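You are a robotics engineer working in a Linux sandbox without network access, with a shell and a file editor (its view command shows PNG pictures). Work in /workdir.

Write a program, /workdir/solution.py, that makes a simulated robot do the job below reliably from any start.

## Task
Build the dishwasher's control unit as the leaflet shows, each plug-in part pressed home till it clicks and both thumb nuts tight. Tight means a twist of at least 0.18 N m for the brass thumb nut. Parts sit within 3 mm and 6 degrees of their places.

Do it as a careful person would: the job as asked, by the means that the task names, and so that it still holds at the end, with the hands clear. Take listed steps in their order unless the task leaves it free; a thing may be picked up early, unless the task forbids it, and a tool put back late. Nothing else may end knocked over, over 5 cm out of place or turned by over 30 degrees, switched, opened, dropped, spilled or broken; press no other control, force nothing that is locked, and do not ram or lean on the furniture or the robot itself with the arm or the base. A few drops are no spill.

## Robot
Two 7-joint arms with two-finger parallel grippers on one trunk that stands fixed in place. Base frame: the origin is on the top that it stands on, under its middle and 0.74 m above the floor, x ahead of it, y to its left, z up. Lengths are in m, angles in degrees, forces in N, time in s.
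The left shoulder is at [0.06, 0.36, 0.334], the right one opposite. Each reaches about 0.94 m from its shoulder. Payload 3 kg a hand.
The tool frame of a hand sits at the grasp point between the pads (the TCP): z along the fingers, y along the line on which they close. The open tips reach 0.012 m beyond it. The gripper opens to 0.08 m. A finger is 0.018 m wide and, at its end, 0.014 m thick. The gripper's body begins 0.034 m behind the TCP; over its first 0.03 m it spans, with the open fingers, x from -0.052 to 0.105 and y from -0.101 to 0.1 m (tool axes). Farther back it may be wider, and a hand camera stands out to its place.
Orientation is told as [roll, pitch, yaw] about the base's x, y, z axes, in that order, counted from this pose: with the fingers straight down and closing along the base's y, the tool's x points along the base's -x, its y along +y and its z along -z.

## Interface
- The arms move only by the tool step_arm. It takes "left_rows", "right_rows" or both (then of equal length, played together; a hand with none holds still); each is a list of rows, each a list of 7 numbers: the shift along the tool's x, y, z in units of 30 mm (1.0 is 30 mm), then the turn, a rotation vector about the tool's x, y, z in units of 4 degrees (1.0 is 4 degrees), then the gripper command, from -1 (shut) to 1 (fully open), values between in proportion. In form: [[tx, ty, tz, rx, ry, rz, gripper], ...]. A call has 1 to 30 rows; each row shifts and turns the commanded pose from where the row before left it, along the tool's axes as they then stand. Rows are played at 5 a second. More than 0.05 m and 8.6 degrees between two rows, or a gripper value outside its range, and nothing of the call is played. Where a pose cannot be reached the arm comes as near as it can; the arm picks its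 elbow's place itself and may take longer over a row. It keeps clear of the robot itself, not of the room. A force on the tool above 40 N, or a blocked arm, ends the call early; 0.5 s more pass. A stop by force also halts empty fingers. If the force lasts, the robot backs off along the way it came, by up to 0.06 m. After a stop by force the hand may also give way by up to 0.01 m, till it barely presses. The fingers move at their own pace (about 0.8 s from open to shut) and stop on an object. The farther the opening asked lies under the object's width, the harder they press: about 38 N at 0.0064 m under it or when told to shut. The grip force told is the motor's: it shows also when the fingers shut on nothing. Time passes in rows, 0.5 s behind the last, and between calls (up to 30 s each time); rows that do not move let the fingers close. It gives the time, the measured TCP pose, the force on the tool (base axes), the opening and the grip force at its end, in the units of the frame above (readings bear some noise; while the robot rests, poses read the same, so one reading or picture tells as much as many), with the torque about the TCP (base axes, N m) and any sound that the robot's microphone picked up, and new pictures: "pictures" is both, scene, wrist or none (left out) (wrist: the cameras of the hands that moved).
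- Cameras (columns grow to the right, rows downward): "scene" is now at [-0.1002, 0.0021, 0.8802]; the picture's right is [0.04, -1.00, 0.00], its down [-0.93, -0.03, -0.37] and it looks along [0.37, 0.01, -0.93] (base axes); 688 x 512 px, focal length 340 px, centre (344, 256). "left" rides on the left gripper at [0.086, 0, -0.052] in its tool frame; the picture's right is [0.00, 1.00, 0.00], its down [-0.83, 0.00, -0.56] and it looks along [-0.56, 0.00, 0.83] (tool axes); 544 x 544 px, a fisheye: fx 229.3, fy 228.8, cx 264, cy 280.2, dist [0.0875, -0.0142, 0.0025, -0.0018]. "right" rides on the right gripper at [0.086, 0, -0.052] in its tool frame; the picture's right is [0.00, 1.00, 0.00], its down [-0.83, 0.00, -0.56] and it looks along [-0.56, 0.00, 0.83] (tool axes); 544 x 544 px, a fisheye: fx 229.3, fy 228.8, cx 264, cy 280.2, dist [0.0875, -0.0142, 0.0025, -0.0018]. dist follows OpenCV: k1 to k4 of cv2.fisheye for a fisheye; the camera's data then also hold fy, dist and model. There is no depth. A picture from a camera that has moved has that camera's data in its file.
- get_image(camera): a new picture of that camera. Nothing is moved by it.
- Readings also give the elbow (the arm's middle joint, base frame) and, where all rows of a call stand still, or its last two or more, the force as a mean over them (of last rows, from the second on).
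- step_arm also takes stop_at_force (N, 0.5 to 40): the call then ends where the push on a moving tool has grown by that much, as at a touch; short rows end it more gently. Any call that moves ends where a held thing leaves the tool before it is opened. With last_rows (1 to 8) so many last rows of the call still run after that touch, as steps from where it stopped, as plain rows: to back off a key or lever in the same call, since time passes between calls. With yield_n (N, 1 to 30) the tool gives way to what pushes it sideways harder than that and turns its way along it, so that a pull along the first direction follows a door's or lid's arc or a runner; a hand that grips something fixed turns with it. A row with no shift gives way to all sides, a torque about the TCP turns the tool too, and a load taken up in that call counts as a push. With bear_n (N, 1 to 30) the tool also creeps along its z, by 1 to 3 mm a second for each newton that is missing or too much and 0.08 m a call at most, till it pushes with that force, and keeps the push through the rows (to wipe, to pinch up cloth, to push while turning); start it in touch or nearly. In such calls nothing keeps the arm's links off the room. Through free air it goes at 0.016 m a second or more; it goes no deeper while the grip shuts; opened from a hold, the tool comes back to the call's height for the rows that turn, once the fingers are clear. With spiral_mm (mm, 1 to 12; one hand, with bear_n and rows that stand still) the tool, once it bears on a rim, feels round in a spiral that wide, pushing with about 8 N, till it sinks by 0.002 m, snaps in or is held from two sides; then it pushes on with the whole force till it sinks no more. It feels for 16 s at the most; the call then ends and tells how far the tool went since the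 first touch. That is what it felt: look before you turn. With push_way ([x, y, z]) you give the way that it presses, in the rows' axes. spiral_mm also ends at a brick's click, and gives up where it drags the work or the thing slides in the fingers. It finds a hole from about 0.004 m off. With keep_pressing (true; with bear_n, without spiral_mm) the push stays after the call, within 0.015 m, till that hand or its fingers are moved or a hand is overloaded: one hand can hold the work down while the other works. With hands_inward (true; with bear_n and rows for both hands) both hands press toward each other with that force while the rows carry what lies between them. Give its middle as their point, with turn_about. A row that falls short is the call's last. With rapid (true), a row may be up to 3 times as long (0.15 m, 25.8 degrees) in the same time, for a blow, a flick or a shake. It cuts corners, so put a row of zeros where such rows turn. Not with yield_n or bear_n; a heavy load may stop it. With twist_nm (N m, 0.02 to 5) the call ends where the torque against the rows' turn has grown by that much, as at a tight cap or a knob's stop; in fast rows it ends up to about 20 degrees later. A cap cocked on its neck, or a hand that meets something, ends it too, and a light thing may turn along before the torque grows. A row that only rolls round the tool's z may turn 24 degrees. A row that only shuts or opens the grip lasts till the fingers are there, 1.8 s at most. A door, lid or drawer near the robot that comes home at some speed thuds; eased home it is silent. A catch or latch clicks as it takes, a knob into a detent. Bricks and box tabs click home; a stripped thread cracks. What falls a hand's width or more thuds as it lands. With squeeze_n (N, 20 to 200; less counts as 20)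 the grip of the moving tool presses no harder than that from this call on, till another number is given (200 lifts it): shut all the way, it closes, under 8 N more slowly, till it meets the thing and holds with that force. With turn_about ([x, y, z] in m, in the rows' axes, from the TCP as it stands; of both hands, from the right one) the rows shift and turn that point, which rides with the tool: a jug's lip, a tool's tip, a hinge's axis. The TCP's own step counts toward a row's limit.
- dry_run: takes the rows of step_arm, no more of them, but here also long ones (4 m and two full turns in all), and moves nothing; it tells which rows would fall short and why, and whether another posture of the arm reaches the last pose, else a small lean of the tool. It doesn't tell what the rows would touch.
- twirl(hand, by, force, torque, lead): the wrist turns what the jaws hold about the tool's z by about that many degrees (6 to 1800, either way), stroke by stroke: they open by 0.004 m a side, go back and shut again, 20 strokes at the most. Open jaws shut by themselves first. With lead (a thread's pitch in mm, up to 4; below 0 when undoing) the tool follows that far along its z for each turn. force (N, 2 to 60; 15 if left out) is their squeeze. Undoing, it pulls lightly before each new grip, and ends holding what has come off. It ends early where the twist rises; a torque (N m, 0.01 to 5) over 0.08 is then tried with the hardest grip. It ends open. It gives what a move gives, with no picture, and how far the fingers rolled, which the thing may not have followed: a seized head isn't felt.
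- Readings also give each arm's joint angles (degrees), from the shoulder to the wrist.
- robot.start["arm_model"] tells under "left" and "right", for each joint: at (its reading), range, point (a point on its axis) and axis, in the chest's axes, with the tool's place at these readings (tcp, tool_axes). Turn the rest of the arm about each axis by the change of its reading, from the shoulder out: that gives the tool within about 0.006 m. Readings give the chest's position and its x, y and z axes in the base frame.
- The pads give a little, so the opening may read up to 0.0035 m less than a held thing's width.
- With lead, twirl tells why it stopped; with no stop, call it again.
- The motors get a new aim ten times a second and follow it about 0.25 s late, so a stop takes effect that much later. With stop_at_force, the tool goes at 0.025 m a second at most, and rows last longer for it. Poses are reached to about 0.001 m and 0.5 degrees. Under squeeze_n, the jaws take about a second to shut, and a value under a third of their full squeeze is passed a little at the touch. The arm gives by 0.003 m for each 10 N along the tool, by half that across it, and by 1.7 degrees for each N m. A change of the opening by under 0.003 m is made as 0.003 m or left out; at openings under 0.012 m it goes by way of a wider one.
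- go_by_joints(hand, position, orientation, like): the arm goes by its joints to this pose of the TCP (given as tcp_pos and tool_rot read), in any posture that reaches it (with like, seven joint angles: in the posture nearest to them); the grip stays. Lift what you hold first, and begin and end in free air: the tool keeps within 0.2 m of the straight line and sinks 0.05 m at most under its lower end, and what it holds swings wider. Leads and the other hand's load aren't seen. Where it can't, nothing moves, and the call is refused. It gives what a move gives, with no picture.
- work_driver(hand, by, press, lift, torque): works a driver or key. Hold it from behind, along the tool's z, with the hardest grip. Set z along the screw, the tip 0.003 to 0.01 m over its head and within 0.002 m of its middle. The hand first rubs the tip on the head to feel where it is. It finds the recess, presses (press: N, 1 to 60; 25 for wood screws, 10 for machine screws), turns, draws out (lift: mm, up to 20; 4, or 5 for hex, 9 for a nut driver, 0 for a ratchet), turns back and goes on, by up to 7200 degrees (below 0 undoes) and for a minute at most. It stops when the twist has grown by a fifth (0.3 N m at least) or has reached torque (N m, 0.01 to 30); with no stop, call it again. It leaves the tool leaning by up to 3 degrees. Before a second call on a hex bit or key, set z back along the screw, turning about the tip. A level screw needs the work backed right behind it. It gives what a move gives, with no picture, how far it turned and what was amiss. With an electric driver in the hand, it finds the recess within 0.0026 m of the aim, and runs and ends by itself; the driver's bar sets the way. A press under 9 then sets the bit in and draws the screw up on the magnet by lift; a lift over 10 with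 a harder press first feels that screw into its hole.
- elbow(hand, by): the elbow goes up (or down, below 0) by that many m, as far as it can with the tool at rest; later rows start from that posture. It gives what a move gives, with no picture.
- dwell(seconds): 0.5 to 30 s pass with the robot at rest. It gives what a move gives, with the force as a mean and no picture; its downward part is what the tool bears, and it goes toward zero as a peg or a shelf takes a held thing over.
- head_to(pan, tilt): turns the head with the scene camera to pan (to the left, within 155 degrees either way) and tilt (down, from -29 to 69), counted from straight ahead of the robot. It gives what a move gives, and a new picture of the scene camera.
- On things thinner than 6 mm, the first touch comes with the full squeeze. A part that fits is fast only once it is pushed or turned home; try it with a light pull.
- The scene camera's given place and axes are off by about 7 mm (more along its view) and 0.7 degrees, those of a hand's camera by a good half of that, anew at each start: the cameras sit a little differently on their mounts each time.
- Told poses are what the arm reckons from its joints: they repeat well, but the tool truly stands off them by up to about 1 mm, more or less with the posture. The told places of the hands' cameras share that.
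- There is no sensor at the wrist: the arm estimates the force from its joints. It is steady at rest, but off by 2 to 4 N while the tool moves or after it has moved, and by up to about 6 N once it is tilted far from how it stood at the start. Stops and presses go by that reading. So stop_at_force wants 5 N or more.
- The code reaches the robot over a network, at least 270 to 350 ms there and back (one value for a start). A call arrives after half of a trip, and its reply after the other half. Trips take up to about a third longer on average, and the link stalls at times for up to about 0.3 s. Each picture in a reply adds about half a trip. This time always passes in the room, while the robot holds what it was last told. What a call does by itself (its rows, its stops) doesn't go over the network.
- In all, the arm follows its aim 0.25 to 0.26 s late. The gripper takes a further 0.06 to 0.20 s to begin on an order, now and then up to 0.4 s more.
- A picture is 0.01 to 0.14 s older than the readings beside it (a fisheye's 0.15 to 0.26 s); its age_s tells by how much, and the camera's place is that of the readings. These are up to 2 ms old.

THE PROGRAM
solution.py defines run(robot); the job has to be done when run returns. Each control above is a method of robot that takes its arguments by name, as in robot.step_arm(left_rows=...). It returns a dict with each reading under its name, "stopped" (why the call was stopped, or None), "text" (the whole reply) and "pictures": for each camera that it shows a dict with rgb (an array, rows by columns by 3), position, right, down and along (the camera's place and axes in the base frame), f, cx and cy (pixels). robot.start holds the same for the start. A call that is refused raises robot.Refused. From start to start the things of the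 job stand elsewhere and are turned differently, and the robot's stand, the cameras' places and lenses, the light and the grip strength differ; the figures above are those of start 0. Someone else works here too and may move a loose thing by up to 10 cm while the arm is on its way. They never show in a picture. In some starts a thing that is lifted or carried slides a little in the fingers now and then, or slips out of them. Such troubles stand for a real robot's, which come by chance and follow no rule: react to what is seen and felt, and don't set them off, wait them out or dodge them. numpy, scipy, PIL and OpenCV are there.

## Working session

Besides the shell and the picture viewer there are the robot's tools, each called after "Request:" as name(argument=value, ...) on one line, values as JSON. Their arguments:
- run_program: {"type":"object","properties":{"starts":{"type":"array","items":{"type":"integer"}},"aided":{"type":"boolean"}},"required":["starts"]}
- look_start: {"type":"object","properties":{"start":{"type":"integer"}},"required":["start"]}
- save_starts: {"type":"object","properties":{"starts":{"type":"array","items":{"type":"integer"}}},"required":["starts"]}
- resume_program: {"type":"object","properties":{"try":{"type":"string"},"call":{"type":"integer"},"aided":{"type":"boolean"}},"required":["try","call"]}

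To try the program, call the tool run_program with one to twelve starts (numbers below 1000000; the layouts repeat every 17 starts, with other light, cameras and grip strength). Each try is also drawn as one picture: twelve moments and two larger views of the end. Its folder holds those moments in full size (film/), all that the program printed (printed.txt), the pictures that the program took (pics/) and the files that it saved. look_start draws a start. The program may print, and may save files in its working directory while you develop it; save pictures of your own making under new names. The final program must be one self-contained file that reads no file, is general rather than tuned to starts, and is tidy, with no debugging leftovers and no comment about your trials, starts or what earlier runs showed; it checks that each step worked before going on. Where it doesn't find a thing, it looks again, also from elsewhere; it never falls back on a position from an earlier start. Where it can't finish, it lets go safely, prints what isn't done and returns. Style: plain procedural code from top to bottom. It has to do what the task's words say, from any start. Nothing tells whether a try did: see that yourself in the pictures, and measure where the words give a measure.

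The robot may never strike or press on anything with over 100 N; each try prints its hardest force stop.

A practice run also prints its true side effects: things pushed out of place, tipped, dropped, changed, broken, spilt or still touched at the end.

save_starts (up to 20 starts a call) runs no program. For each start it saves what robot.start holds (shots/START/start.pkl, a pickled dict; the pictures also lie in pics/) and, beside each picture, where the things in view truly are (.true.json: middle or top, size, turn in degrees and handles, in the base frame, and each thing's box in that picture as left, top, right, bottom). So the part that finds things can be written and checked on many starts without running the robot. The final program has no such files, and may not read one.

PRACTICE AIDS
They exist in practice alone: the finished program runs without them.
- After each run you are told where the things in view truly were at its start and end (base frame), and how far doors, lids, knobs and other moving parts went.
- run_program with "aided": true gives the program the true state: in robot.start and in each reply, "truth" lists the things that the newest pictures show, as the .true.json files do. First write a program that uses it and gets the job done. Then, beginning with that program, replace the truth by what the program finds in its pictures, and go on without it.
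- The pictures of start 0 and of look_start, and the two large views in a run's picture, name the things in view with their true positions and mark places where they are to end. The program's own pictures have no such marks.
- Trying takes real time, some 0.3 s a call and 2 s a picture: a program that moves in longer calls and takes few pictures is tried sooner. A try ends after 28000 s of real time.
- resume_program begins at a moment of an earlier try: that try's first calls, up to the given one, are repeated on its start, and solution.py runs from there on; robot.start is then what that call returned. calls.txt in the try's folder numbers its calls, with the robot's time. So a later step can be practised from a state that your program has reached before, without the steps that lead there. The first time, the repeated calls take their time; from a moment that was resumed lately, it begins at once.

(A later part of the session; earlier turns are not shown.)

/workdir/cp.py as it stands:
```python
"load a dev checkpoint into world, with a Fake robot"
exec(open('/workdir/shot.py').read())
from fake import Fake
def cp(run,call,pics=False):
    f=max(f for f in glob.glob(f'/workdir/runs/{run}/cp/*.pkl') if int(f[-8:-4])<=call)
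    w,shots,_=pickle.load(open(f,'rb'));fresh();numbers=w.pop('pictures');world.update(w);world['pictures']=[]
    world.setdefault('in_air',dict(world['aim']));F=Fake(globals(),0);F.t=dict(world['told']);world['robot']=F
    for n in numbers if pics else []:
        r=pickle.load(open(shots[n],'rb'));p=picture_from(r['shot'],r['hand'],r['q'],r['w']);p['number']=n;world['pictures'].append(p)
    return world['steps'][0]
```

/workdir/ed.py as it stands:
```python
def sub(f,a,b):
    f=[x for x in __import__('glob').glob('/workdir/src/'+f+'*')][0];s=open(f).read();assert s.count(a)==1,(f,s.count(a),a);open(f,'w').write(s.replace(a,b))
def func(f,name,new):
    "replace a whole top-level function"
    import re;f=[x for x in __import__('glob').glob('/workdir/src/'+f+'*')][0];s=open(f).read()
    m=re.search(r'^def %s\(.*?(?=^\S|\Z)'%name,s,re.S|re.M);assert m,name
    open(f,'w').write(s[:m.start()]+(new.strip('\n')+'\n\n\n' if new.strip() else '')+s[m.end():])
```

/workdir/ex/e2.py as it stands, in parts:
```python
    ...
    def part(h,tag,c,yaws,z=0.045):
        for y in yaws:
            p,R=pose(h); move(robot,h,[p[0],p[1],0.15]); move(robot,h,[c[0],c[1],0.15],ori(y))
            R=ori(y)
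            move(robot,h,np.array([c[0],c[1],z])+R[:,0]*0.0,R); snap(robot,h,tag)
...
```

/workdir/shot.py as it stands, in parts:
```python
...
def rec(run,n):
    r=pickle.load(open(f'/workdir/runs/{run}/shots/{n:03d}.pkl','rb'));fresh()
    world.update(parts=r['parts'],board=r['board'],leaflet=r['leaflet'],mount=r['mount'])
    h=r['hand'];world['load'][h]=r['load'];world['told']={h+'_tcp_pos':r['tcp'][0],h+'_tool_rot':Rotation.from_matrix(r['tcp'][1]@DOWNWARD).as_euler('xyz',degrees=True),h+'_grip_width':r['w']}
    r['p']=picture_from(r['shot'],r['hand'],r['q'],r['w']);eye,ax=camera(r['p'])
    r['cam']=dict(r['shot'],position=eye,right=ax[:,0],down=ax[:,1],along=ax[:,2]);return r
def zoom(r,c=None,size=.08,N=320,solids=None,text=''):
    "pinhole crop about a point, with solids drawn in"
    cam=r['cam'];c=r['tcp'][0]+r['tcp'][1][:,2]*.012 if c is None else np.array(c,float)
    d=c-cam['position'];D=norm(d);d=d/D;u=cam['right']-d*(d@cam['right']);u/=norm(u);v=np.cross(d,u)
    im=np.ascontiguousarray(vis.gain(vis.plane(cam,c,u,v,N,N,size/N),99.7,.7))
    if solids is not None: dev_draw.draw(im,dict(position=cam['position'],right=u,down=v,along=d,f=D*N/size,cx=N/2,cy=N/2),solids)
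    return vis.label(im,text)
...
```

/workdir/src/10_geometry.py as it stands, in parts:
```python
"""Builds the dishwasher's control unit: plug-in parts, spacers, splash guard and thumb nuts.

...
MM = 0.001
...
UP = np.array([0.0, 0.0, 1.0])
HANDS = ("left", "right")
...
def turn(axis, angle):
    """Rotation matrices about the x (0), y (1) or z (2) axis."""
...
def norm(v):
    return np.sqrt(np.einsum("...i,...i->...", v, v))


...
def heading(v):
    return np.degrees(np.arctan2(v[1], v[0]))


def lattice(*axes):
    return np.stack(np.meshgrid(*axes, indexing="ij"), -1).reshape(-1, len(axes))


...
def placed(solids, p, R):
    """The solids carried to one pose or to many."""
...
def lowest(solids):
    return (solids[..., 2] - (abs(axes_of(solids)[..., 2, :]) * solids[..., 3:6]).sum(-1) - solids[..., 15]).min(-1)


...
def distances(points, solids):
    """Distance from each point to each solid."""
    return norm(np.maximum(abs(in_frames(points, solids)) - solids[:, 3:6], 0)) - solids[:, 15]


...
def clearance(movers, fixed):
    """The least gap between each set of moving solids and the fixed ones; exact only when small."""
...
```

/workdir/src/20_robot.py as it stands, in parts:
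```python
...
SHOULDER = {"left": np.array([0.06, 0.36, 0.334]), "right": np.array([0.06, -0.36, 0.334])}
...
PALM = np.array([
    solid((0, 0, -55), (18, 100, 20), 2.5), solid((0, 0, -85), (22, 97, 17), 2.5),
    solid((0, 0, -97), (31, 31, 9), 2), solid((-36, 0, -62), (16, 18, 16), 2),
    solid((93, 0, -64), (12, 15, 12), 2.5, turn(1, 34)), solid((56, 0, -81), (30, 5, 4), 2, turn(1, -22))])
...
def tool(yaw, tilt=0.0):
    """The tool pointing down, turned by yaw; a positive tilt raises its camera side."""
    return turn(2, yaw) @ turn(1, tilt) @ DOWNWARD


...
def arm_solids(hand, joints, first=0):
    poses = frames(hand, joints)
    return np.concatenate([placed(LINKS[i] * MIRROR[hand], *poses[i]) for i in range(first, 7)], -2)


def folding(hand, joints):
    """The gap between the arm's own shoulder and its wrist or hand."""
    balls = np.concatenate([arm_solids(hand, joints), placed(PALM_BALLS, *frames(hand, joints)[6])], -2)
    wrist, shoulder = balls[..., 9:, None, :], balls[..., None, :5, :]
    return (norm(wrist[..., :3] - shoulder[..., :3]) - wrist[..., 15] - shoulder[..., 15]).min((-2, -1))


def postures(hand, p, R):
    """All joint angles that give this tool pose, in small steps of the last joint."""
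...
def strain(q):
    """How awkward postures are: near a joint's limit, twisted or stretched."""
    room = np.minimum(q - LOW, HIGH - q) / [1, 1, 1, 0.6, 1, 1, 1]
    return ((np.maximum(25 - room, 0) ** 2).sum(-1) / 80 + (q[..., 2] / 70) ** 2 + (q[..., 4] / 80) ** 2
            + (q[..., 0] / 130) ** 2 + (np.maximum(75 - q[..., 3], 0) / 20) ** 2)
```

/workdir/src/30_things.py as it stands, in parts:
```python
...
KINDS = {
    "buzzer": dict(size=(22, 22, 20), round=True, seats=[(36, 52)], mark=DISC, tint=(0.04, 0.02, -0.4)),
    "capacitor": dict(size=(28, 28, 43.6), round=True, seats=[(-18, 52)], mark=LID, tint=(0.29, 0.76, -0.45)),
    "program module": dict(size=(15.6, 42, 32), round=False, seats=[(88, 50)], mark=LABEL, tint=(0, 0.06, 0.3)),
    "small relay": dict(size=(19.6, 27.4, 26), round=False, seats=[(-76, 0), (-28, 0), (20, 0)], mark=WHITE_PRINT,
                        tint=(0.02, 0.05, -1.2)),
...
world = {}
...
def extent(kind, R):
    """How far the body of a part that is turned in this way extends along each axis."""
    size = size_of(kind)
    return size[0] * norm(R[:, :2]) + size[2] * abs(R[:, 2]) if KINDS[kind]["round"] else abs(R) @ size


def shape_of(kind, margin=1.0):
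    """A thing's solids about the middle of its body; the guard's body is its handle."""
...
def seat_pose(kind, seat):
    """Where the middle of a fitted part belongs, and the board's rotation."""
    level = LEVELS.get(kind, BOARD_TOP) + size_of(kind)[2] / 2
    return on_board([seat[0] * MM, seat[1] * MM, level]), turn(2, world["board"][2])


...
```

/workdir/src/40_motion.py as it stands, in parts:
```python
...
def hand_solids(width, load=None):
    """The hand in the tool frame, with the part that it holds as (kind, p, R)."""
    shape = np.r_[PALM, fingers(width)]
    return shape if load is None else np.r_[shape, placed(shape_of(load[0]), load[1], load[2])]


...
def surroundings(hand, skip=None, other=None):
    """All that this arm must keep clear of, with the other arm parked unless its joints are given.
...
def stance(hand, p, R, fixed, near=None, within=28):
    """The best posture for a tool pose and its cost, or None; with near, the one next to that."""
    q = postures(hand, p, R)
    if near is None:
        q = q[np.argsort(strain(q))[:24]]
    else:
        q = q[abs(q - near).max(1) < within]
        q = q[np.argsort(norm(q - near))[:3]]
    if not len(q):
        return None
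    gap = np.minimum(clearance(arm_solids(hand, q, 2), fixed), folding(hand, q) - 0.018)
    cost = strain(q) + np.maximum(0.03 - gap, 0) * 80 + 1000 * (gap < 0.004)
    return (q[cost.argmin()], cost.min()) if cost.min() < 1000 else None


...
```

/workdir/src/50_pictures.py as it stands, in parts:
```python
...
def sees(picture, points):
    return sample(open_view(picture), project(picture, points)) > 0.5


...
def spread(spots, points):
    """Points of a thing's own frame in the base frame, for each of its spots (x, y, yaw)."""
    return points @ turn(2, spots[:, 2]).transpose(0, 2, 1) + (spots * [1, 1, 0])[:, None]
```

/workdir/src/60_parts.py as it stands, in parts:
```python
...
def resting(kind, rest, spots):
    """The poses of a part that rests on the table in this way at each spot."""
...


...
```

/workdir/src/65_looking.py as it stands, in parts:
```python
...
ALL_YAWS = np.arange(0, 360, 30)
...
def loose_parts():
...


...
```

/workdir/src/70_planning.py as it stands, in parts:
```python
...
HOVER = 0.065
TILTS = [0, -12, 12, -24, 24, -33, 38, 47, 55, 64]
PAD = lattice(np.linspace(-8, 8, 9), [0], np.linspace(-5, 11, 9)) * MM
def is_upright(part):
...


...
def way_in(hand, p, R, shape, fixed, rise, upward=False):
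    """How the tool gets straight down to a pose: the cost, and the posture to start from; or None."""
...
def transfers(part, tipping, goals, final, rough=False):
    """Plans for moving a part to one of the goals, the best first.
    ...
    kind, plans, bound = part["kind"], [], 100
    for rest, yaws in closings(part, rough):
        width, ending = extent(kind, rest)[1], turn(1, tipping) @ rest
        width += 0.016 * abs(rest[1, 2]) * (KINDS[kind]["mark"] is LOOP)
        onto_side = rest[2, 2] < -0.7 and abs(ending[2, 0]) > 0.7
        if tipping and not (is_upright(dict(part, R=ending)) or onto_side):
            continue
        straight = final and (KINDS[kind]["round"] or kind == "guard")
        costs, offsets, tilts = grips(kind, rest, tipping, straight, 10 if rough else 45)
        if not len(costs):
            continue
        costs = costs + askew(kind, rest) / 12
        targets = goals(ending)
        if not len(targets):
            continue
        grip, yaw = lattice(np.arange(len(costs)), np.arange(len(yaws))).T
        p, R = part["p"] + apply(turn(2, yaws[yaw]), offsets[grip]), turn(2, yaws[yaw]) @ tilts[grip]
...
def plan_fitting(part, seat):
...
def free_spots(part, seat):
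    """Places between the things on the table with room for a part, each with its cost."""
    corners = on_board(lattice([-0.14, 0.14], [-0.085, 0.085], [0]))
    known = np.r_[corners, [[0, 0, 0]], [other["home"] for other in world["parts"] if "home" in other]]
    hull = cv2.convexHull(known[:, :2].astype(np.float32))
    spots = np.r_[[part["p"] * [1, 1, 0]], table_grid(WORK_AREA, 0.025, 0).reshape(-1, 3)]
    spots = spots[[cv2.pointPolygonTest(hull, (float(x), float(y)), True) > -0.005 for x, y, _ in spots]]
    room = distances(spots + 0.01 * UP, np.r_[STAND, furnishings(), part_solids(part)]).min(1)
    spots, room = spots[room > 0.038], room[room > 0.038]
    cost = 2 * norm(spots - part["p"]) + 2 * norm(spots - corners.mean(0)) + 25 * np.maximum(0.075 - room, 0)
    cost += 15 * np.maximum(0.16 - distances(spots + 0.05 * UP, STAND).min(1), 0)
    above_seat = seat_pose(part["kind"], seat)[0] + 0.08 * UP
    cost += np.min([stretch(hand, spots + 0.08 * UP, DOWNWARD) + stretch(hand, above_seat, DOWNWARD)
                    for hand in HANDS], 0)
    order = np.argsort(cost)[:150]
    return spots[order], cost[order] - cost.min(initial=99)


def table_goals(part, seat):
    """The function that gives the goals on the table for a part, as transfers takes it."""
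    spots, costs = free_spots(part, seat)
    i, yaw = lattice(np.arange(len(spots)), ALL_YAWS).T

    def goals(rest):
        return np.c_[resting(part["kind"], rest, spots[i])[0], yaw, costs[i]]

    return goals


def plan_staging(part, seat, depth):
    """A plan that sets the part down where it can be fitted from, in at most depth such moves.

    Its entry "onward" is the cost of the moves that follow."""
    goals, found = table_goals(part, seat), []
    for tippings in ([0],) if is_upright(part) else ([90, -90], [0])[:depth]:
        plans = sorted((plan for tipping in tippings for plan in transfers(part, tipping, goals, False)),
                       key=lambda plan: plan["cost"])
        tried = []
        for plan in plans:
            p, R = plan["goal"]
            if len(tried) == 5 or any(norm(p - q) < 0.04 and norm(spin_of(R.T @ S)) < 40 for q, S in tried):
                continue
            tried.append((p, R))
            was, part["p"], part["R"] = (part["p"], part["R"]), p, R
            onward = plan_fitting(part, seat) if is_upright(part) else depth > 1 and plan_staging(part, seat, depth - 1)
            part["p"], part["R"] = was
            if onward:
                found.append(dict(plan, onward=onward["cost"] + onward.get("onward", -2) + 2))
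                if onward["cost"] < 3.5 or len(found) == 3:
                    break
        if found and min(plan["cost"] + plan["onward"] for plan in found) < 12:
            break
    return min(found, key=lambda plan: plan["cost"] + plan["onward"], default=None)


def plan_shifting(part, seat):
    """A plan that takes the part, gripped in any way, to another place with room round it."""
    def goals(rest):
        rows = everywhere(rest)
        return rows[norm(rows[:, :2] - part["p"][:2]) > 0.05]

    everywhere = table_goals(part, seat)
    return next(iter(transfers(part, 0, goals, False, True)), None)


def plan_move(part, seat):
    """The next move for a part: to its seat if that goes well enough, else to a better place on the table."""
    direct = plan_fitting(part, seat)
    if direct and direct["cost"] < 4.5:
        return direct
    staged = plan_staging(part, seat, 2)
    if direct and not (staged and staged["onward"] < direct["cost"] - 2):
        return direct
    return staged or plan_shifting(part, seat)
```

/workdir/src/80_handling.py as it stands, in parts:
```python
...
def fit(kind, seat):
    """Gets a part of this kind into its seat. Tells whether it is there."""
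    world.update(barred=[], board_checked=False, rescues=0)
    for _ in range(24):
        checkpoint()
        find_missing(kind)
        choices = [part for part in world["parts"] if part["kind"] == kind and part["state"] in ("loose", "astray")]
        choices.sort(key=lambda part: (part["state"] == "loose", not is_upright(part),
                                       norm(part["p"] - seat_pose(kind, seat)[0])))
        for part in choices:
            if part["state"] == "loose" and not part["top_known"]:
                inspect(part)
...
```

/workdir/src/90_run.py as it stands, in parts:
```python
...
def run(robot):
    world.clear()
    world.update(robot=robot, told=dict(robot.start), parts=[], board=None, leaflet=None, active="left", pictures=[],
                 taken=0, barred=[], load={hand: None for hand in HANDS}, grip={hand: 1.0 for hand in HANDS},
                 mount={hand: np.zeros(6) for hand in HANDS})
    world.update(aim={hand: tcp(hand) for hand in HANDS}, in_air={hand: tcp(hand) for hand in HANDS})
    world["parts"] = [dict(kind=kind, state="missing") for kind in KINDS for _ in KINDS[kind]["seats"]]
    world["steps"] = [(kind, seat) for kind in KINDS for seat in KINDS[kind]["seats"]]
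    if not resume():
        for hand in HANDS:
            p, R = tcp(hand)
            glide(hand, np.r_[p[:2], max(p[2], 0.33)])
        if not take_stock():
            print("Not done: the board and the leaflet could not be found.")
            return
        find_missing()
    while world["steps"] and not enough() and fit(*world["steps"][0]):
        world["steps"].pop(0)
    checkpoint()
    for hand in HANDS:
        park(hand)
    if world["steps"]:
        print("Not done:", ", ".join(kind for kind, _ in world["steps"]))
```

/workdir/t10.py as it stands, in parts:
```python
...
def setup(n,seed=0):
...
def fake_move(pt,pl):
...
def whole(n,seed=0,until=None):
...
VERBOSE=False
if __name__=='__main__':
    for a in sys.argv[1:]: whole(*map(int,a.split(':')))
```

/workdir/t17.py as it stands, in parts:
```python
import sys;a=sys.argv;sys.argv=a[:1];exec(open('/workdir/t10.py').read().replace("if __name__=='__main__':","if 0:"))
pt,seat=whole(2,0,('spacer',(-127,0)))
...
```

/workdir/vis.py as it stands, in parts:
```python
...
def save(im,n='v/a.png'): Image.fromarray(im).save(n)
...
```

```bash
cd /workdir && cat >> t17.py <<'E'
print('====')
for P in (p,line[-1]):
    Q=postures(hand,P,R);Q=Q[np.argsort(strain(Q))[:60]];Q=Q[np.argsort(Q[:,2])]
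    for q in Q[::3]:
        A=arm_solids(hand,q,2);g=distances(A[:,:3],fixed)-A[:,15:];i,j=np.unravel_index(g.argmin(),g.shape)
        print(q.round(),strain(q).round(1),(g.min()*1000).round(),i,j,(folding(hand,q)*1000).round())
    print()
E
python3 t17.py | sed -n '/====/,$p'
```

```text
====
[ 152.   33.  -58.  145.   61.   32. -154.] 4.6 -54.0 5 12 132.0
[ 142.   26.  -50.  146.   52.   25. -148.] 2.3 -41.0 5 12 129.0
[ 133.   22.  -42.  147.   43.   22. -142.] 1.7 -41.0 6 12 126.0
[ 124.   19.  -34.  148.   34.   19. -136.] 1.3 -41.0 7 12 124.0
[ 115.   17.  -26.  149.   26.   17. -130.] 1.0 -45.0 7 12 122.0
[ 105.   16.  -18.  149.   18.   16. -124.] 0.8 -41.0 7 12 121.0
[  95.   15.  -10.  150.    9.   15. -118.] 0.6 -35.0 7 12 120.0
[  85.   15.   -1.  150.    1.   15. -112.] 0.4 -27.0 7 12 120.0
[  75.   15.    7.  150.   -7.   15. -106.] 0.4 -18.0 7 12 120.0
[  65.   16.   15.  149.  -15.   16. -100.] 0.3 -8.0 7 12 121.0
[ 56.  17.  24. 149. -24.  17. -94.] 0.4 4.0 7 12 122.0
[ 46.  19.  32. 148. -32.  18. -88.] 0.5 16.0 7 12 124.0
[ 37.  21.  40. 147. -40.  21. -82.] 0.7 28.0 7 12 126.0
[ 28.  25.  47. 146. -49.  24. -76.] 0.9 40.0 7 12 122.0
[ 19.  31.  55. 145. -59.  30. -70.] 1.2 50.0 11 10 115.0
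[  9.  41.  64. 144. -69.  39. -64.] 1.6 50.0 11 10 110.0
[ -15.  -53.  109.  143.   79.   51. -162.] 3.4 -22.0 5 12 136.0
[ -25.  -36.  119.  144.   65.   35. -156.] 3.6 -54.0 5 12 133.0
[ -35.  -28.  128.  145.   55.   27. -150.] 3.9 -47.0 5 12 130.0
[ -43.  -23.  136.  147.   46.   23. -144.] 4.2 -39.0 6 12 127.0

[-122.    1. -154.  151.    1.   31. -112.] 8.6 -8.0 7 12 118.0
[ 155.   -4.  -72.  151.   -7.   31. -106.] 5.6 0.0 7 12 118.0
[  58.   -1.   26.  151.    1.   31. -112.] 0.3 -8.0 7 12 118.0
[   8.   -5.   77.  151.   10.   31. -118.] 1.2 -16.0 7 12 118.0
[   2.   -9.   85.  150.   18.   32. -124.] 1.5 -22.0 7 12 119.0
[  -4.  -80.   87.  143.   82.   84. -162.] 5.4 -18.0 6 12 134.0
[  -3.  -67.   89.  144.   75.   72. -160.] 2.5 -26.0 6 12 133.0
[-10.  39.  89. 146. -56.  49. -72.] 2.1 64.0 0 49 103.0
[-10.  27.  89. 148. -44.  41. -80.] 1.9 50.0 7 12 110.0
[-10.  24.  89. 148. -41.  39. -82.] 1.9 46.0 7 12 112.0
[-11.  22.  90. 148. -38.  38. -84.] 1.9 42.0 7 12 114.0
[-11.  20.  90. 149. -35.  37. -86.] 1.9 38.0 7 12 117.0
[ -9.  60.  91. 144. -71.  66. -64.] 2.5 64.0 0 49 100.0
[  -2.  -27.   91.  148.   43.   40. -142.] 2.0 -43.0 6 12 124.0
[  -2.  -39.   91.  146.   56.   49. -150.] 2.2 -48.0 6 12 128.0
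[-11.  16.  91. 149. -30.  35. -90.] 1.8 30.0 7 12 121.0
[-12.  13.  93. 150. -24.  33. -94.] 1.9 22.0 7 12 120.0
[-14.  10.  95. 150. -18.  32. -98.] 1.9 14.0 7 12 119.0
[ -20.    5.  103.  151.  -10.   31. -104.] 2.2 4.0 7 12 118.0
[ -63.    1.  147.  151.   -2.   31. -110.] 5.4 -6.0 7 12 118.0
```

```bash
cd /workdir && python3 - <<'E'
from ed import *
sub('40','''        q = q[abs(q - near).max(1) < within]
        q = q[np.argsort(norm(q - near))[:3]]
''','''        change = abs(q - near) * [0.45, 1, 0.45, 1, 1, 1, 1]
        q = q[[i for i in np.argsort(norm(change))[:3] if change[i].max() < within]]
''')
sub('80','for _ in range(24):','for _ in range(30):')
E
cat > t18.py <<'E'
"plan single hard steps: t18.py layout:kind[:seatindex[:seed]]"
import sys;a=sys.argv;sys.argv=a[:1];exec(open('/workdir/t10.py').read().replace("if __name__=='__main__':","if 0:"))
for s in a[1:]:
    n,k,*r=s.split(':');k=[x for x in KINDS if x.startswith(k)][0];r=list(map(int,r))+[0,0]
    setup(int(n),r[1]);seat=KINDS[k]['seats'][r[0]]
    for kk,ss in world['steps']:
        pt=min((p for p in loose_parts() if p['kind']==kk),key=lambda part:(not is_upright(part), norm(part["p"] - seat_pose(kk, ss)[0])))
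        if (kk,ss)==(k,seat): break
        p,R=seat_pose(kk,ss);pt.update(p=p,R=R,state='fitted',margin=.3)
    t=time.time();print(s,pt['p'],end=' ')
    for i in range(8):
        pl=plan_move(pt,seat)
        if not pl: print('FAIL',end='');break
        R=pl['grasp'][1];print('(tilt %.0f yaw %.0f q %s)'%(np.degrees(np.arcsin(R[2,0])),heading(-R[:,0]),pl['before'].round().astype(int)),fake_move(pt,pl),end='')
        if pt.get('done'): break
    print(' %.0fs'%(time.time()-t),flush=True)
E
export OMP_NUM_THREADS=1; (python3 t18.py 2:spa 6:spa:1 1:red 1:hea & python3 t18.py 16:spa:0 16:spa:1 16:hea 1:pro:0:1; wait)
```

```text
2:spa [0.4   0.22  0.026] (tilt 0 yaw 75 q [ 50  38  10  98  -9  45 -10]) rF1.6  1s
6:spa:1 [0.356 0.396 0.026] (tilt 0 yaw -0 q [109  36 -97 168  68  39 -52]) lF4.0  1s
1:red [ 0.176 -0.301  0.006] (tilt -33 yaw -154 q [ 29  57  50 103 -13  34 -80]) lM5.1 (tilt -35 yaw 150 q [ -19   -2   24  168   27   48 -170]) rT5.1 (tilt 0 yaw -30 q [ -1   5   2 159  -1  16  32]) rF0.6  5s
1:hea [0.08  0.181 0.015] (tilt 0 yaw 91 q [ 28  28  54 139 -45  32  28]) rM2.9 (tilt 0 yaw -120 q [  59   32   12  114  -11   36 -162]) rF2.9  4s
16:spa:0 [-0.091 -0.037  0.026] (tilt 47 yaw -150 q [142  35 -20 108  -9  81 -24]) l!a (tilt 47 yaw -150 q [106  11  37 149 -58  63 -20]) r!b (tilt 47 yaw -165 q [137  30  -9 115 -23  76 -24]) l!b (tilt 47 yaw -90 q [ 64  48  46 100 -15  91  30]) lM5.1 (tilt 0 yaw 120 q [  33   56   48   85  -45   59 -148]) lF1.1  47s
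16:spa:1 [-0.083  0.198  0.026] (tilt 38 yaw -135 q [102  -6  31 163   2  60  -4]) lM4.1 (tilt 0 yaw 30 q [ 64  17  13 133  -8  30  54]) rF1.1  13s
16:hea [0.073 0.046 0.015] (tilt 47 yaw 60 q [ 61  28  20 122   7  76  18]) rR9.2 (tilt 24 yaw -120 q [ 72  19   5 137 -87   8 -78]) rF5.8  12s
1:pro:0:1 [0.389 0.19  0.008] (tilt 0 yaw 84 q [ 52  36   8 106  -8  38 -20]) rR0.9 (tilt 0 yaw -120 q [  59   34   12  111  -11   36 -162]) rR1.4 (tilt 0 yaw -90 q [  47   29   23  123  -21   32 -184]) rR0.6 (tilt 0 yaw -120 q [  59   34   12  111  -11   36 -162]) rR1.4 (tilt 0 yaw -90 q [  47   29   23  123  -21   32 -184]) rR0.6 (tilt 0 yaw -120 q [  59   34   12  111  -11   36 -162]) rR1.4 (tilt 0 yaw -90 q [  47   29   23  123  -21   32 -184]) rR0.6 (tilt 0 yaw -120 q [  59   34   12  111  -11   36 -162]) rR1.4  32s
```

```bash
cd /workdir && cat > t19.py <<'E'
import sys;a=sys.argv;sys.argv=a[:1];exec(open('/workdir/t10.py').read().replace("if __name__=='__main__':","if 0:"))
pt,seat=whole(1,1,'program module')
goals=table_goals(pt,seat)
for tip in (90,-90):
    P=transfers(pt,tip,goals,False);print(tip,len(P))
    for pl in P[:6]:
        was=pt['p'],pt['R'];pt['p'],pt['R']=pl['goal'];on=plan_fitting(pt,seat);print(pl['hand'],round(pl['cost'],1),pt['p'],pt['R'][:,2],on and on['cost']);pt['p'],pt['R']=was
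P=transfers(pt,0,goals,False);print(len(P))
for pl in P[:10]:
    was=pt['p'],pt['R'];pt['p'],pt['R']=pl['goal'];print(pl['hand'],round(pl['cost'],1),pt['p'],pt['R'][:,2],[len(transfers(pt,t,table_goals(pt,seat),False)) for t in (90,-90)]);pt['p'],pt['R']=was
print(free_spots(pt,seat)[0][:40,:2].T)
E
python3 t19.py
```

```text
90 0
-90 0
110
right 0.9 [0.265 0.225 0.008] [0.5   0.866 0.   ] [0, 0]
right 1.0 [0.265 0.225 0.008] [-0.866  0.5    0.   ] [0, 0]
right 1.0 [0.265 0.2   0.008] [0.5   0.866 0.   ] [79, 0]
right 1.1 [0.265 0.225 0.008] [0.5   0.866 0.   ] [0, 0]
left 1.1 [0.389 0.19  0.008] [-0.5    0.866  0.   ] [0, 0]
right 1.2 [0.24  0.2   0.008] [-0.866  0.5    0.   ] [0, 0]
right 1.3 [0.265 0.225 0.008] [-0.5   -0.866  0.   ] [0, 0]
left 1.3 [0.39  0.2   0.008] [-0.5    0.866  0.   ] [0, 0]
right 1.5 [0.265 0.225 0.008] [ 0.866 -0.5    0.   ] [0, 0]
left 1.5 [0.389 0.19  0.008] [0. 1. 0.] [0, 0]
[[ 0.265  0.24   0.24   0.265  0.29   0.389  0.39   0.215  0.29   0.415  0.19   0.315  0.24   0.215  0.165  0.19   0.165  0.315  0.14   0.14   0.14   0.315  0.465  0.29   0.415  0.315  0.14   0.44   0.415  0.29   0.34
   0.29   0.14   0.44   0.165  0.165  0.165  0.34   0.39   0.14 ]
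 [ 0.225  0.225  0.2    0.2    0.2    0.19   0.2    0.2    0.225  0.175  0.2    0.2    0.175  0.175  0.2    0.175  0.175 -0.225  0.2    0.175  0.15  -0.25  -0.225 -0.225 -0.3   -0.2    0.075 -0.275 -0.275 -0.2   -0.2
  -0.25   0.05  -0.3    0.     0.025  0.05  -0.25  -0.3    0.1  ]]
```

```bash
cd /workdir && python3 - <<'E'
import cv2,numpy as np
ims=[cv2.resize(cv2.imread(f'shots/{n}/pics/000_scene.png'),(344,256)) for n in (1,2,3,4,5,6,7,8,10,13,14,16)]
cv2.imwrite('v/a.png',np.vstack([np.hstack(ims[i:i+4]) for i in (0,4,8)]))
E
grep -n -B8 -A4 "STOP.*force\|STOP.*40" runs/014_start19/log.txt | cut -c1-250 | head -30
```

```text
367-297 604s step_ l (1, -1.0)  p 323.5,110.7,104.9 r -0.1,-0.2,-90.2 F -1,1,0 T 0.02,-0.13,-0.29 w 15.5  
368-298 607s step_ l (5, -1.0) stop_a=7.0 p 323.0,110.6,56.0 r 0.0,-0.1,-90.1 F -1,-0,1 T 0.14,-0.13,-0.12 w 15.5  
369-299 610s step_ l (13, -1.0) stop_a=7.0 p 323.5,110.3,45.7 r 0.0,-0.1,-90.2 F -2,0,0 T 0.12,-0.04,-0.29 w 15.5 STOP: stopped in row 9 touch 
370-   # first stop [0.785 0.072 5.9  ]
371-300 612s step_ l (7, -1.0) bear_n=14.0 push_w=[0.0017453283658983088, 0.0, 0.9999984769132877] p 323.5,111.3,43.6 r 0.0,0.2,-90.2 F -2,5,14 T 0.33,0.05,-0.19 w 15.5  
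372-   # spiral [0.785 1.072 3.8  ]
373-   # spiral [0.785 1.072 3.8  ]
374-301 614s step_ l (7, -1.0) bear_n=22.0 push_w=[-0.003490651415223732, 4.336808689942018e-19, 0.9999939076577904] p 323.6,111.2,43.5 r 0.0,0.1,-90.2 F -3,6,19 T 0.28,0.07,-0.23 w 15.5  
375:302 616s step_ l (7, -1.0) bear_n=30.0 push_w=[-0.0017453283658983088, 0.0, 0.9999984769132877] p 323.5,111.4,43.2 r 0.0,-0.1,-90.3 F -1,2,0 T -0.03,-0.15,-0.23 w 15.5 STOP: stopped in row 4 (left hand): the force on the tool passed its limit at 
376-   # pressed False [0.785 1.172 3.4  ]
377-303 617s step_ l (1, -0.51)  p 323.5,111.4,43.1 r 0.0,-0.1,-90.3 F -1,0,-1 T 0.01,-0.16,-0.15 w 19.5  {'stops so far': '1, the hardest at 42 N'}
378-304 619s step_ l (3, -0.51)  p 322.6,111.7,104.5 r -0.1,-0.2,-90.3 F -1,2,-1 T -0.06,-0.09,-0.29 w 19.5  {'stops so far': '1, the hardest at 42 N'}
379-305 620s step_ l (1, -0.85)  p 322.3,110.4,105.3 r -0.1,-0.2,-90.3 F -1,1,-1 T 0.01,-0.05,-0.32 w 6.9  {'stops so far': '1, the hardest at 42 N'}
```

View /workdir/v/a.png

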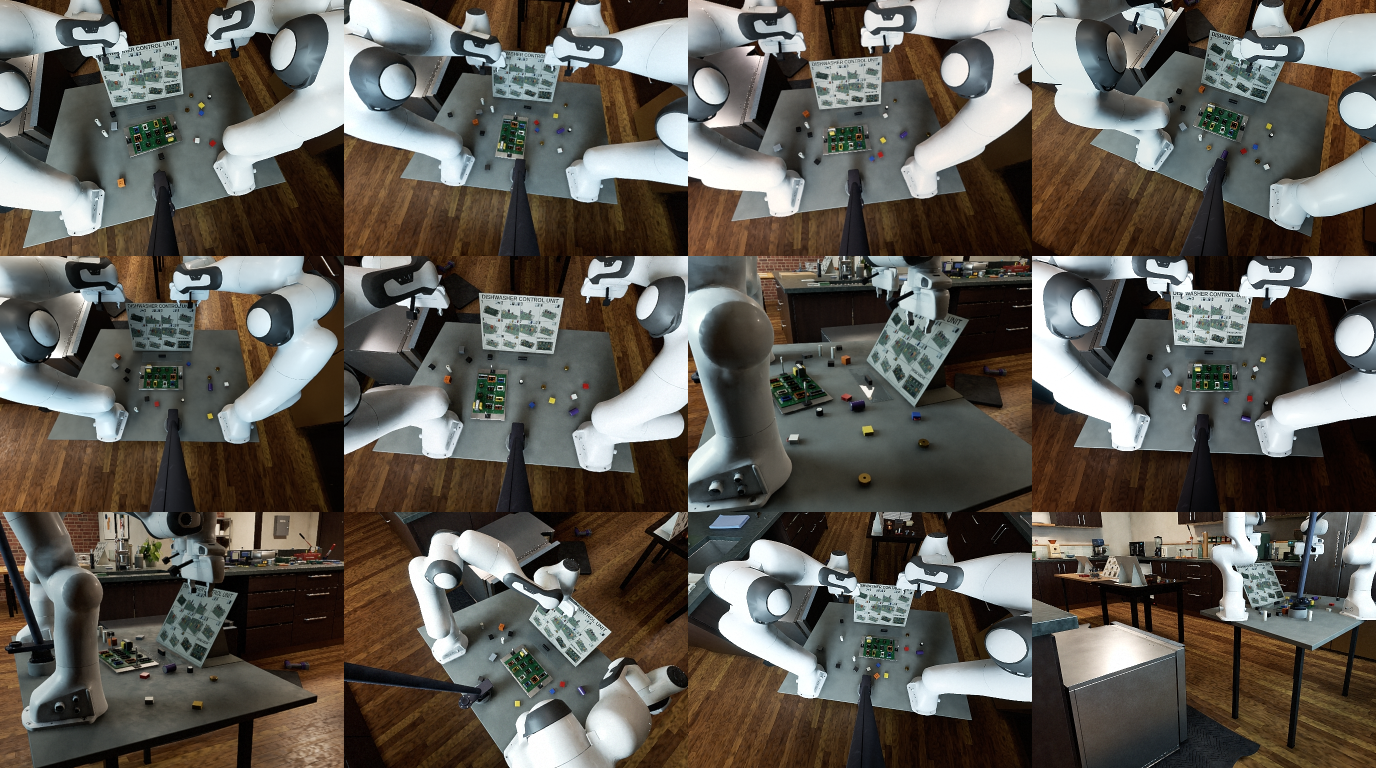

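```bash
cd /workdir && python3 - <<'E'
from ed import *
sub('70','''    known = np.r_[corners, [[0, 0, 0]], [other["home"] for other in world["parts"] if "home" in other]]
    hull = cv2.convexHull(known[:, :2].astype(np.float32))
''','''    sheet = spread(world["leaflet"][None], lattice([0, 0.15], [-0.2, 0.2], [0]))[0]
    known = np.r_[corners, sheet, list(SHOULDER.values()), [other["home"] for other in world["parts"] if "home" in other]]
    hull = cv2.convexHull(known[:, :2].astype(np.float32))
''')
sub('70','True) > -0.005 for','True) > -0.01 for')
sub('70','''def table_goals(part, seat):
    """The function that gives the goals on the table for a part, as transfers takes it."""
    spots, costs = free_spots(part, seat)
    i, yaw = lattice(np.arange(len(spots)), ALL_YAWS).T

    def goals(rest):
        return np.c_[resting(part["kind"], rest, spots[i])[0], yaw, costs[i]]
''','''def table_goals(part, seat, whim=0):
    """The function that gives the goals on the table for a part, as transfers takes it.

    whim blurs their costs, so that other goals than the most obvious come up."""
    spots, costs = free_spots(part, seat)
    i, yaw = lattice(np.arange(len(spots)), ALL_YAWS).T
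    costs = costs[i] / (1 + whim) + whim * world["random"].random(len(i))

    def goals(rest):
        return np.c_[resting(part["kind"], rest, spots[i])[0], yaw, costs]
''')
sub('70','def plan_staging(part, seat, depth):','def plan_staging(part, seat, depth, whim=0):')
sub('70','goals, found = table_goals(part, seat), []','goals, found = table_goals(part, seat, whim), []')
sub('70','if len(tried) == 5 or','if len(tried) == 5 + whim or')
sub('70','everywhere = table_goals(part, seat)','everywhere = table_goals(part, seat, 1)')
sub('70','''    return staged or plan_shifting(part, seat)''','''    return staged or plan_staging(part, seat, 2, 4) or plan_staging(part, seat, 2, 10) or plan_shifting(part, seat)''')
sub('90','mount={hand: np.zeros(6) for hand in HANDS})','mount={hand: np.zeros(6) for hand in HANDS}, random=np.random.default_rng(1))')
E
sed -i "s/world.setdefault('in_air',dict(world\['aim'\]));F=/world.setdefault('random',np.random.default_rng(1));world.setdefault('in_air',dict(world['aim']));F=/" cp.py
export OMP_NUM_THREADS=1; (python3 t18.py 1:pro:0:1 6:spa:0 1:red & python3 t18.py 16:spa:0 16:hea; wait)
```

```text
1:pro:0:1 [0.389 0.19  0.008] (tilt 0 yaw -96 q [ 17   5  10 161  -4  14 -66]) lM1.2 (tilt -32 yaw 120 q [  56   58   14   65   -8   90 -170]) lT3.5 (tilt 0 yaw 150 q [ 36  55  45  88 -44  56 -56]) rF1.8  16s
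6:spa:0 [0.171 0.353 0.026] FAIL 3s
1:red [ 0.176 -0.301  0.006] (tilt -33 yaw -154 q [ 29  57  50 103 -13  34 -80]) lM5.1 (tilt -35 yaw 150 q [ -19   -2   24  168   27   48 -170]) rT5.1 (tilt 0 yaw -30 q [ -1   5   2 159  -1  16  32]) rF0.6  5s
16:spa:0 [-0.091 -0.037  0.026] (tilt 47 yaw -150 q [142  35 -20 108  -9  81 -24]) l!a (tilt 47 yaw -150 q [106  11  37 149 -58  63 -20]) r!b (tilt 47 yaw -165 q [137  30  -9 115 -23  76 -24]) l!b (tilt 47 yaw -90 q [ 64  48  46 100 -15  91  30]) lM5.1 (tilt 0 yaw 120 q [  33   56   48   85  -45   59 -148]) lF1.1  46s
16:hea [0.073 0.046 0.015] (tilt 55 yaw 60 q [ 61  33  19 117   8  84  18]) rR9.2 (tilt 0 yaw 30 q [55 56  6 67 -6 56 92]) lF3.1  8s
```

```bash
cd /workdir && cat > t19.py <<'E'
import sys;a=sys.argv;sys.argv=a[:1];exec(open('/workdir/t10.py').read().replace("if __name__=='__main__':","if 0:"))
setup(6,0)
pt=min((p for p in loose_parts() if p['kind']=='spacer'),key=lambda p:p['p'][0])
for p in world['parts']:
    if p['kind'] not in ('spacer','guard','thumb nut'): p['state']='x'
sh=hand_solids(.0256)
for hand in HANDS:
  fixed=surroundings(hand,pt)
  for tilt in (-45,-38,-33,38,47,55,64,75):
    out=''
    for yaw in range(-60,61,15):
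      best=None
      for dx in (0,.003,.006,.009):
        for dz in (.01,.018,.024):
            u=turn(2,yaw)@[1,0,0];R=tool(yaw+180*(tilt<0),tilt);p=pt['p']+dz*UP+dx*u
            c=clearance(placed(sh,p,R),fixed)
            if c>0 and best is None:
                s=stance(hand,p,R,fixed);w=way_in(hand,p,R,sh,fixed,HOVER)
                if w: best=' %d:(%d,%d)%.0f/%.1f'%(yaw,dx*1000,dz*1000,c*1000,w[0])
                elif dx==.009 and dz==.024: best=' %d:%s'%(yaw,'way' if s else 'arm' if len(postures(hand,p,R)) else 'ik')
      out+=best or ''
    print(hand,tilt,out)
E
python3 t19.py
```

```text
left -45  -15:arm 0:arm
left -38  -15:ik 0:ik
left -33 
left 38 
left 47 
left 55  -15:(9,10)2/1.6 0:(6,10)1/1.9
left 64  -15:(9,10)2/0.8 0:(6,10)1/1.0
left 75  -15:(9,24)3/1.3 0:(6,24)2/1.0
right -45  -15:(9,18)2/1.5 0:(6,18)1/3.2
right -38  -15:(9,10)2/2.2 0:arm
right -33 
right 38 
right 47 
right 55  -15:(9,10)2/0.6 0:(6,10)1/2.6
right 64  -15:(9,10)2/1.2 0:ik
right 75  -15:(9,24)3/3.1 0:ik
```

```bash
cd /workdir && python3 - <<'E'
from ed import *
func('70','grips','''
def grips(kind, rest, tipping, straight, spacing):
    """Ways to hold a part that rests as given, with the fingers closing along y, at heights spacing mm apart.

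    The part is to be tipped about y by that angle before it is set down.
    Gives their costs and the tool's poses from the part's middle."""
    half = extent(kind, rest) / 2
    if tipping:
        ways = lattice(np.array([-35, -32, -29]) + 90 * (tipping < 0), np.arange(-18, 19, 1.5), np.arange(-6, 30))
    else:
        ways = lattice([0] if straight else TILTS, [0] if straight and KINDS[kind]["round"] else [0, -5, 5, -9, 9],
                       half[2] / MM + np.arange(-9, 12, spacing))
    p, R = np.c_[ways[:, 1], 0 * ways[:, 1], ways[:, 2]] * MM, tool(0, ways[:, 0])
    hand, tipped = hand_solids(2 * half[1]), turn(1, tipping)
    over_table = np.minimum(lowest(placed(hand, p, R)) + half[2],
                            lowest(placed(hand, p @ tipped.T, tipped @ R)) + (abs(tipped) @ half)[2])
    pads, face, astride = p[:, None] + PAD @ R.transpose(0, 2, 1), half.copy(), True
    if KINDS[kind]["round"] and abs(rest[1, 2]) < 0.7:
        across = 0 if abs(rest[2, 2]) > 0.7 else 2
        face[across] = 0.005
        reach = pads[..., across] * (abs(pads) <= face + 1e-5).all(-1)
        astride = (reach.min(1) < -0.0015) & (reach.max(1) > 0.0015)
    touching = (abs(pads) <= face + 1e-5).all(-1)
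    cover = touching.mean(1) / np.minimum(face[::2] / 0.009, 1).prod()
    middle = (pads * touching[..., None]).sum(1) / np.maximum(touching.sum(1), 1)[:, None]
    cost = 4 * np.maximum(0.8 - cover, 0) + 300 * np.maximum(0.003 - over_table, 0)
    cost += 20 * abs(p[:, 0]) if tipping else 80 * abs(p[:, 0]) + 80 * abs(middle[:, 0]) + abs(ways[:, 0]) / 16
    cost += 3 * (half[2] - p[:, 2])
    good = np.flatnonzero((cover > 0.25) & (over_table > 0.0012) & astride)
    good = good[clearance(placed(PALM, p[good], R[good]), placed(shape_of(kind), np.zeros(3), rest)) > 0.003]
    good = good[np.argsort(cost[good])[:8 if tipping else None]]
    return cost[good], p[good], R[good]
''')
sub('70','straight, 10 if rough else 45)','straight, 3.0 if rough else 1.5)')
sub('70','TILTS = [0, -12, 12, -24, 24, -33, 38, 47, 55, 64]','TILTS = [0, -12, 12, -24, 24, -33, -42, 38, 47, 55, 64]')
E
export OMP_NUM_THREADS=1; (python3 t18.py 6:spa:0 1:red 2:spa:0 & python3 t18.py 16:spa:0 16:hea; wait)
```

```text
6:spa:0 [0.171 0.353 0.026] (tilt 64 yaw -0 q [  2  19  -1 142   1  83   0]) lM7.5 (tilt 0 yaw -15 q [ 30  -1  32 160   1  21  76]) rF1.2  4s
1:red [ 0.176 -0.301  0.006] (tilt -33 yaw -154 q [ 29  57  50 103 -13  34 -80]) lM5.1 (tilt -35 yaw 150 q [ -19   -2   24  168   27   48 -170]) rT5.1 (tilt 0 yaw -30 q [ -1   5   2 159  -1  16  32]) rF0.6  5s
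2:spa:0 [0.4   0.22  0.026] (tilt 0 yaw -15 q [50 38 10 98 -9 45 80]) rF1.6  1s
16:spa:0 [-0.091 -0.037  0.026] (tilt 47 yaw -150 q [142  35 -20 108  -9  82 -24]) l!b (tilt 47 yaw -90 q [ 64  48  46 100 -15  91  30]) lM5.1 (tilt 0 yaw -90 q [ 33  56  48  85 -45  59   2]) lF1.1  22s
16:hea [0.073 0.046 0.015] (tilt -33 yaw -90 q [  22   51   68  126  -43   79 -148]) rR8.5 (tilt -33 yaw -150 q [   6   12   11  143  -11   58 -184]) rF3.3  13s
```

```bash
cd /workdir; grep -c "" runs/014*/log.txt; grep -B3 -A1 "# lost" runs/014*/log.txt | cut -c1-260; grep -h "left the tool" runs/010*/log.txt | cut -c1-230; grep "# gone\|# wrong\|put back\|holds fast" runs/014*/log.txt; grep -h -o "'heard': '[^']*'" runs/014*/log.txt | sort | uniq -c
```

```text
runs/014_start19/log.txt:1563
runs/014_start23/log.txt:1566
runs/014_start33/log.txt:1323
runs/014_start35/log.txt:1106
runs/014_start37/log.txt:1013
runs/014_start19/log.txt-141 287s step_ r (13, -0.05) stop_a=7.0 p 340.0,-153.9,25.1 r -0.2,-0.2,-45.0 F 0,0,0 T -0.20,-0.01,0.02 w 38.0  
runs/014_start19/log.txt-142 289s step_ r (1, -1.0)  p 339.9,-154.0,25.1 r -0.2,-0.2,-45.0 F 0,0,0 T -0.20,-0.04,0.02 w 20.8  
runs/014_start19/log.txt-143 290s step_ r (6, -1.0)  p 341.6,-152.1,70.1 r -0.1,-0.2,-45.0 F -1,-0,2 T -0.09,-0.05,-0.16 w 0.0 STOP: stopped in row 5 (right hand): the held thing left the tool; the commanded pose is now the measured one 
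runs/014_start19/log.txt:   # lost [ 0.341 -0.152  0.055]
runs/014_start19/log.txt-144 291s step_ r (1, -1.0)  p 341.0,-152.8,89.6 r -0.1,-0.1,-45.0 F -1,-0,0 T -0.16,-0.22,-0.10 w 0.0  
149 311s step_ l (23, -1.0)  p 226.1,39.7,116.6 r -0.1,0.2,60.0 F 1,-1,1 T 0.20,0.05,0.09 w 0.0 STOP: stopped in row 11 (left hand): the held thing left the tool; the commanded pose is now the measured one 
139 293s step_ l (6, -1.0)  p 536.8,389.3,59.6 r -0.1,-31.8,-65.8 F 1,-2,-2 T -0.12,-0.14,-0.13 w 9.6 STOP: stopped in row 4 (left hand): the held thing left the tool; the commanded pose is now the measured one 
819 1688s step_ r (21, -1.0)  p 314.6,300.1,113.1 r -0.1,-11.9,136.8 F 1,1,2 T 0.00,0.04,0.33 w 0.0 STOP: stopped in row 3 (right hand): the held thing left the tool; the commanded pose is now the measured one 
runs/014_start19/log.txt:   # gone program module [0.357 0.246 0.016]
runs/014_start19/log.txt:   # gone small relay [0.327 0.502 0.01 ]
runs/014_start23/log.txt:   # put back False
runs/014_start23/log.txt:   # put back False
runs/014_start23/log.txt:   # put back False
runs/014_start23/log.txt:   # put back False
runs/014_start23/log.txt:   # put back False
runs/014_start33/log.txt:   # put back False
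runs/014_start33/log.txt:   # put back False
runs/014_start35/log.txt:   # put back False
runs/014_start37/log.txt:   # gone capacitor [ 0.267 -0.33   0.014]
     52 'heard': 'snap'
```

```bash
cd /workdir && grep -B22 -A22 "# gone program" runs/014_start19/log.txt | sed -E "s/ F .* w / w /" | cut -c1-150; grep -A16 "# gone small" runs/014_start19/log.txt | grep "#"; grep -A26 "# gone" runs/014_start37/log.txt | grep "#"
```

```text
218 440s step_ l (2, 0.45) stop_a=7.0 p 383.8,312.1,56.4 r -0.2,-32.0,-153.8 w 57.8  
219 443s step_ l (13, 0.45) stop_a=7.0 p 384.8,311.8,16.9 r -0.2,-32.0,-153.8 w 57.8  
220 445s step_ l (1, -1.0)  p 384.8,311.8,17.0 r -0.2,-32.0,-153.8 w 41.6  
221 447s step_ l (6, -1.0)  p 383.4,311.9,81.6 r 0.3,-32.1,-155.6 w 41.6  
222 453s go_by l   p 505.4,319.0,226.3 r -4.0,29.4,19.0 w 41.6  
223 454s go_by l   p 372.0,254.6,87.9 r 0.2,58.0,30.3 w 41.6  
224 455s step_ l (1, -1.0)  p 372.5,254.9,88.1 r 0.2,58.0,30.2 w 41.6  
225 457s step_ l (3, -1.0) stop_a=7.0 p 373.2,254.7,61.8 r 0.2,58.1,30.3 w 41.6 STOP: stopped in row 2 touch 
   # down [ 0.234  0.101 38.782]
226 458s step_ l (1, 0.3)  p 373.3,254.7,62.3 r 0.1,58.0,30.1 w 51.5  
227 460s step_ l (2, 0.3)  p 372.9,254.6,88.2 r 0.2,58.0,30.3 w 51.5  
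228 pic 68 left
   # refit [-3.   1.2  0. ] 0.82
   # checkpoint call 228 cpu 57 [('program module', (88, 50))]
229 462s go_by l   p 507.5,246.6,217.9 r -7.2,7.6,-0.6 w 51.5  
230 464s go_by l   p 377.6,242.1,77.7 r 0.2,9.4,-30.1 w 51.5  
231 pic 69 left
   # plan program module (88, 50) [0.357 0.246 0.016] [-0. -0. -1.] ('left', False, False, (3.9))
232 474s go_by l   p 361.5,258.0,139.2 r 0.3,-35.1,-109.1 w 51.5  
233 475s go_by l   p 361.9,257.6,89.0 r 0.2,-34.9,-109.2 w 51.5  
234 476s step_ l (1, 0.45)  p 361.8,257.7,89.2 r 0.2,-34.9,-109.2 w 57.4  
235 pic 70 left
   # gone program module [0.357 0.246 0.016]
   # checkpoint call 235 cpu 62 [('program module', (88, 50))]
236 481s go_by l   p 354.0,251.1,154.5 r 0.0,16.4,-55.2 w 57.4  
237 pic 71 left
238 483s go_by l   p 352.4,249.4,153.9 r -0.1,16.4,-22.4 w 57.4  
239 pic 72 left
240 486s go_by l   p 374.1,270.2,151.3 r 0.0,29.2,55.3 w 57.4  
241 pic 73 left
   # found program module [0.355 0.238 0.008] [0.3 1.  0. ] 1.68
   # found spacer [0.403 0.218 0.026] [0. 0. 1.] 1.45
   # found spacer [0.454 0.298 0.026] [0. 0. 1.] 1.28
242 491s go_by l   p 332.5,749.4,399.9 r -0.1,0.0,-0.1 w 57.4  
243 494s go_by r   p 558.8,-271.4,432.9 r 0.1,-0.1,107.8 w 32.0  
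244 496s go_by r   p 352.2,236.7,71.6 r 0.2,-3.8,-152.7 w 32.0  
245 pic 74 right
246 500s go_by r   p 367.6,211.0,91.2 r 0.1,-13.9,115.4 w 32.0  
247 pic 75 right
248 502s go_by r   p 368.4,210.9,141.3 r 0.1,-13.9,115.4 w 32.0  
249 506s go_by r   p 347.5,236.4,71.6 r -0.2,-13.5,13.7 w 32.0  
250 pic 76 right
   # plan program module (88, 50) [0.355 0.238 0.008] [-0.3 -0.9 -0. ] ('right', False, False, (0.7))
251 514s go_by r   p 355.1,238.3,130.0 r -0.2,0.2,161.7 w 32.0  
252 515s go_by r   p 355.3,238.5,80.4 r -0.2,0.2,161.7 w 32.0  
   # gone small relay [0.327 0.502 0.01 ]
   # checkpoint call 477 cpu 150 [('small relay', (20, 0))]
   # found small relay [0.336 0.496 0.01 ] [-0.5  0.9  0. ] 1.5
   # plan small relay (20, 0) [0.336 0.495 0.01 ] [ 0.4 -0.9  0. ] ('left', False, False, (3.3))
   # gone capacitor [ 0.267 -0.33   0.014]
   # plan capacitor (-18, 52) [ 0.267 -0.33   0.014] [-0.6  0.8  0. ] None
   # checkpoint call 86 cpu 34 [('capacitor', (-18, 52))]
   # found capacitor [ 0.198 -0.315  0.014] [-0.8  0.6  0. ] 1.3
   # plan capacitor (-18, 52) [ 0.198 -0.315  0.014] [ 0.8 -0.6 -0. ] ('right', False, False, (2.9))
   # refit [0.6  1.05 0.  ] 1.47
```

```bash
cd /workdir && for r in 19 23 33 35 37; do echo $r $(awk '/# plan/{exit} /# found/{printf "%s:%s ", substr($3,1,4), $NF}' runs/014_start$r/log.txt) $(grep -m1 checkpoint runs/014_start$r/log.txt | cut -c1-40); done; cat > t19.py <<'E'
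exec(open('/workdir/cp.py').read())
ims=[]
for n in range(0,52):
    r=rec('014_start19',n)
    c=np.array([.427,.257,.02])
    if sees(r['p'],c[None])[0] and len(ims)<12 and norm(r['cam']['position']-c)<.55: ims.append(zoom(r,c,.2,300,text=str(n)+r['hand']))
vis.save(np.vstack([np.hstack(ims[i:i+4]) for i in range(0,len(ims)-3,4)]))
E
python3 t19.py
```

```text
19 smal:1.47 smal:1.36 thum:1.29 red:1.23 blue:1.21 heat:1.1 prog:1.03 guar:1.0 yell:0.99 smal:0.97 thum:0.96 buzz:0.89 whit:0.86 capa:0.95 # checkpoint call 115 cpu 44 [('buzze
23 yell:1.43 smal:1.42 whit:1.42 buzz:1.42 red:1.41 smal:1.39 heat:1.38 guar:1.37 smal:1.34 blue:1.34 thum:1.28 thum:1.24 prog:1.23 capa:1.13 spac:1.06 spac:0.96 # checkpoint call 59 cpu 33 [('buzzer
33 whit:1.61 smal:1.61 smal:1.56 guar:1.52 smal:1.45 heat:1.44 red:1.43 buzz:1.35 prog:1.29 yell:1.24 thum:1.23 blue:1.12 capa:1.11 spac:1.11 thum:1.08 spac:0.92 # checkpoint call 59 cpu 33 [('buzzer
35 smal:1.59 whit:1.56 prog:1.51 guar:1.47 yell:1.46 smal:1.45 heat:1.42 blue:1.35 buzz:1.33 red:1.33 thum:1.26 thum:1.24 spac:1.21 spac:1.19 capa:1.18 smal:1.15 # checkpoint call 59 cpu 33 [('buzzer
37 smal:1.54 red:1.52 blue:1.43 prog:1.41 smal:1.39 smal:1.38 buzz:1.38 guar:1.35 heat:1.33 yell:1.31 spac:1.29 whit:1.15 thum:1.13 thum:1.09 capa:1.07 spac:1.03 # checkpoint call 59 cpu 32 [('buzzer
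```

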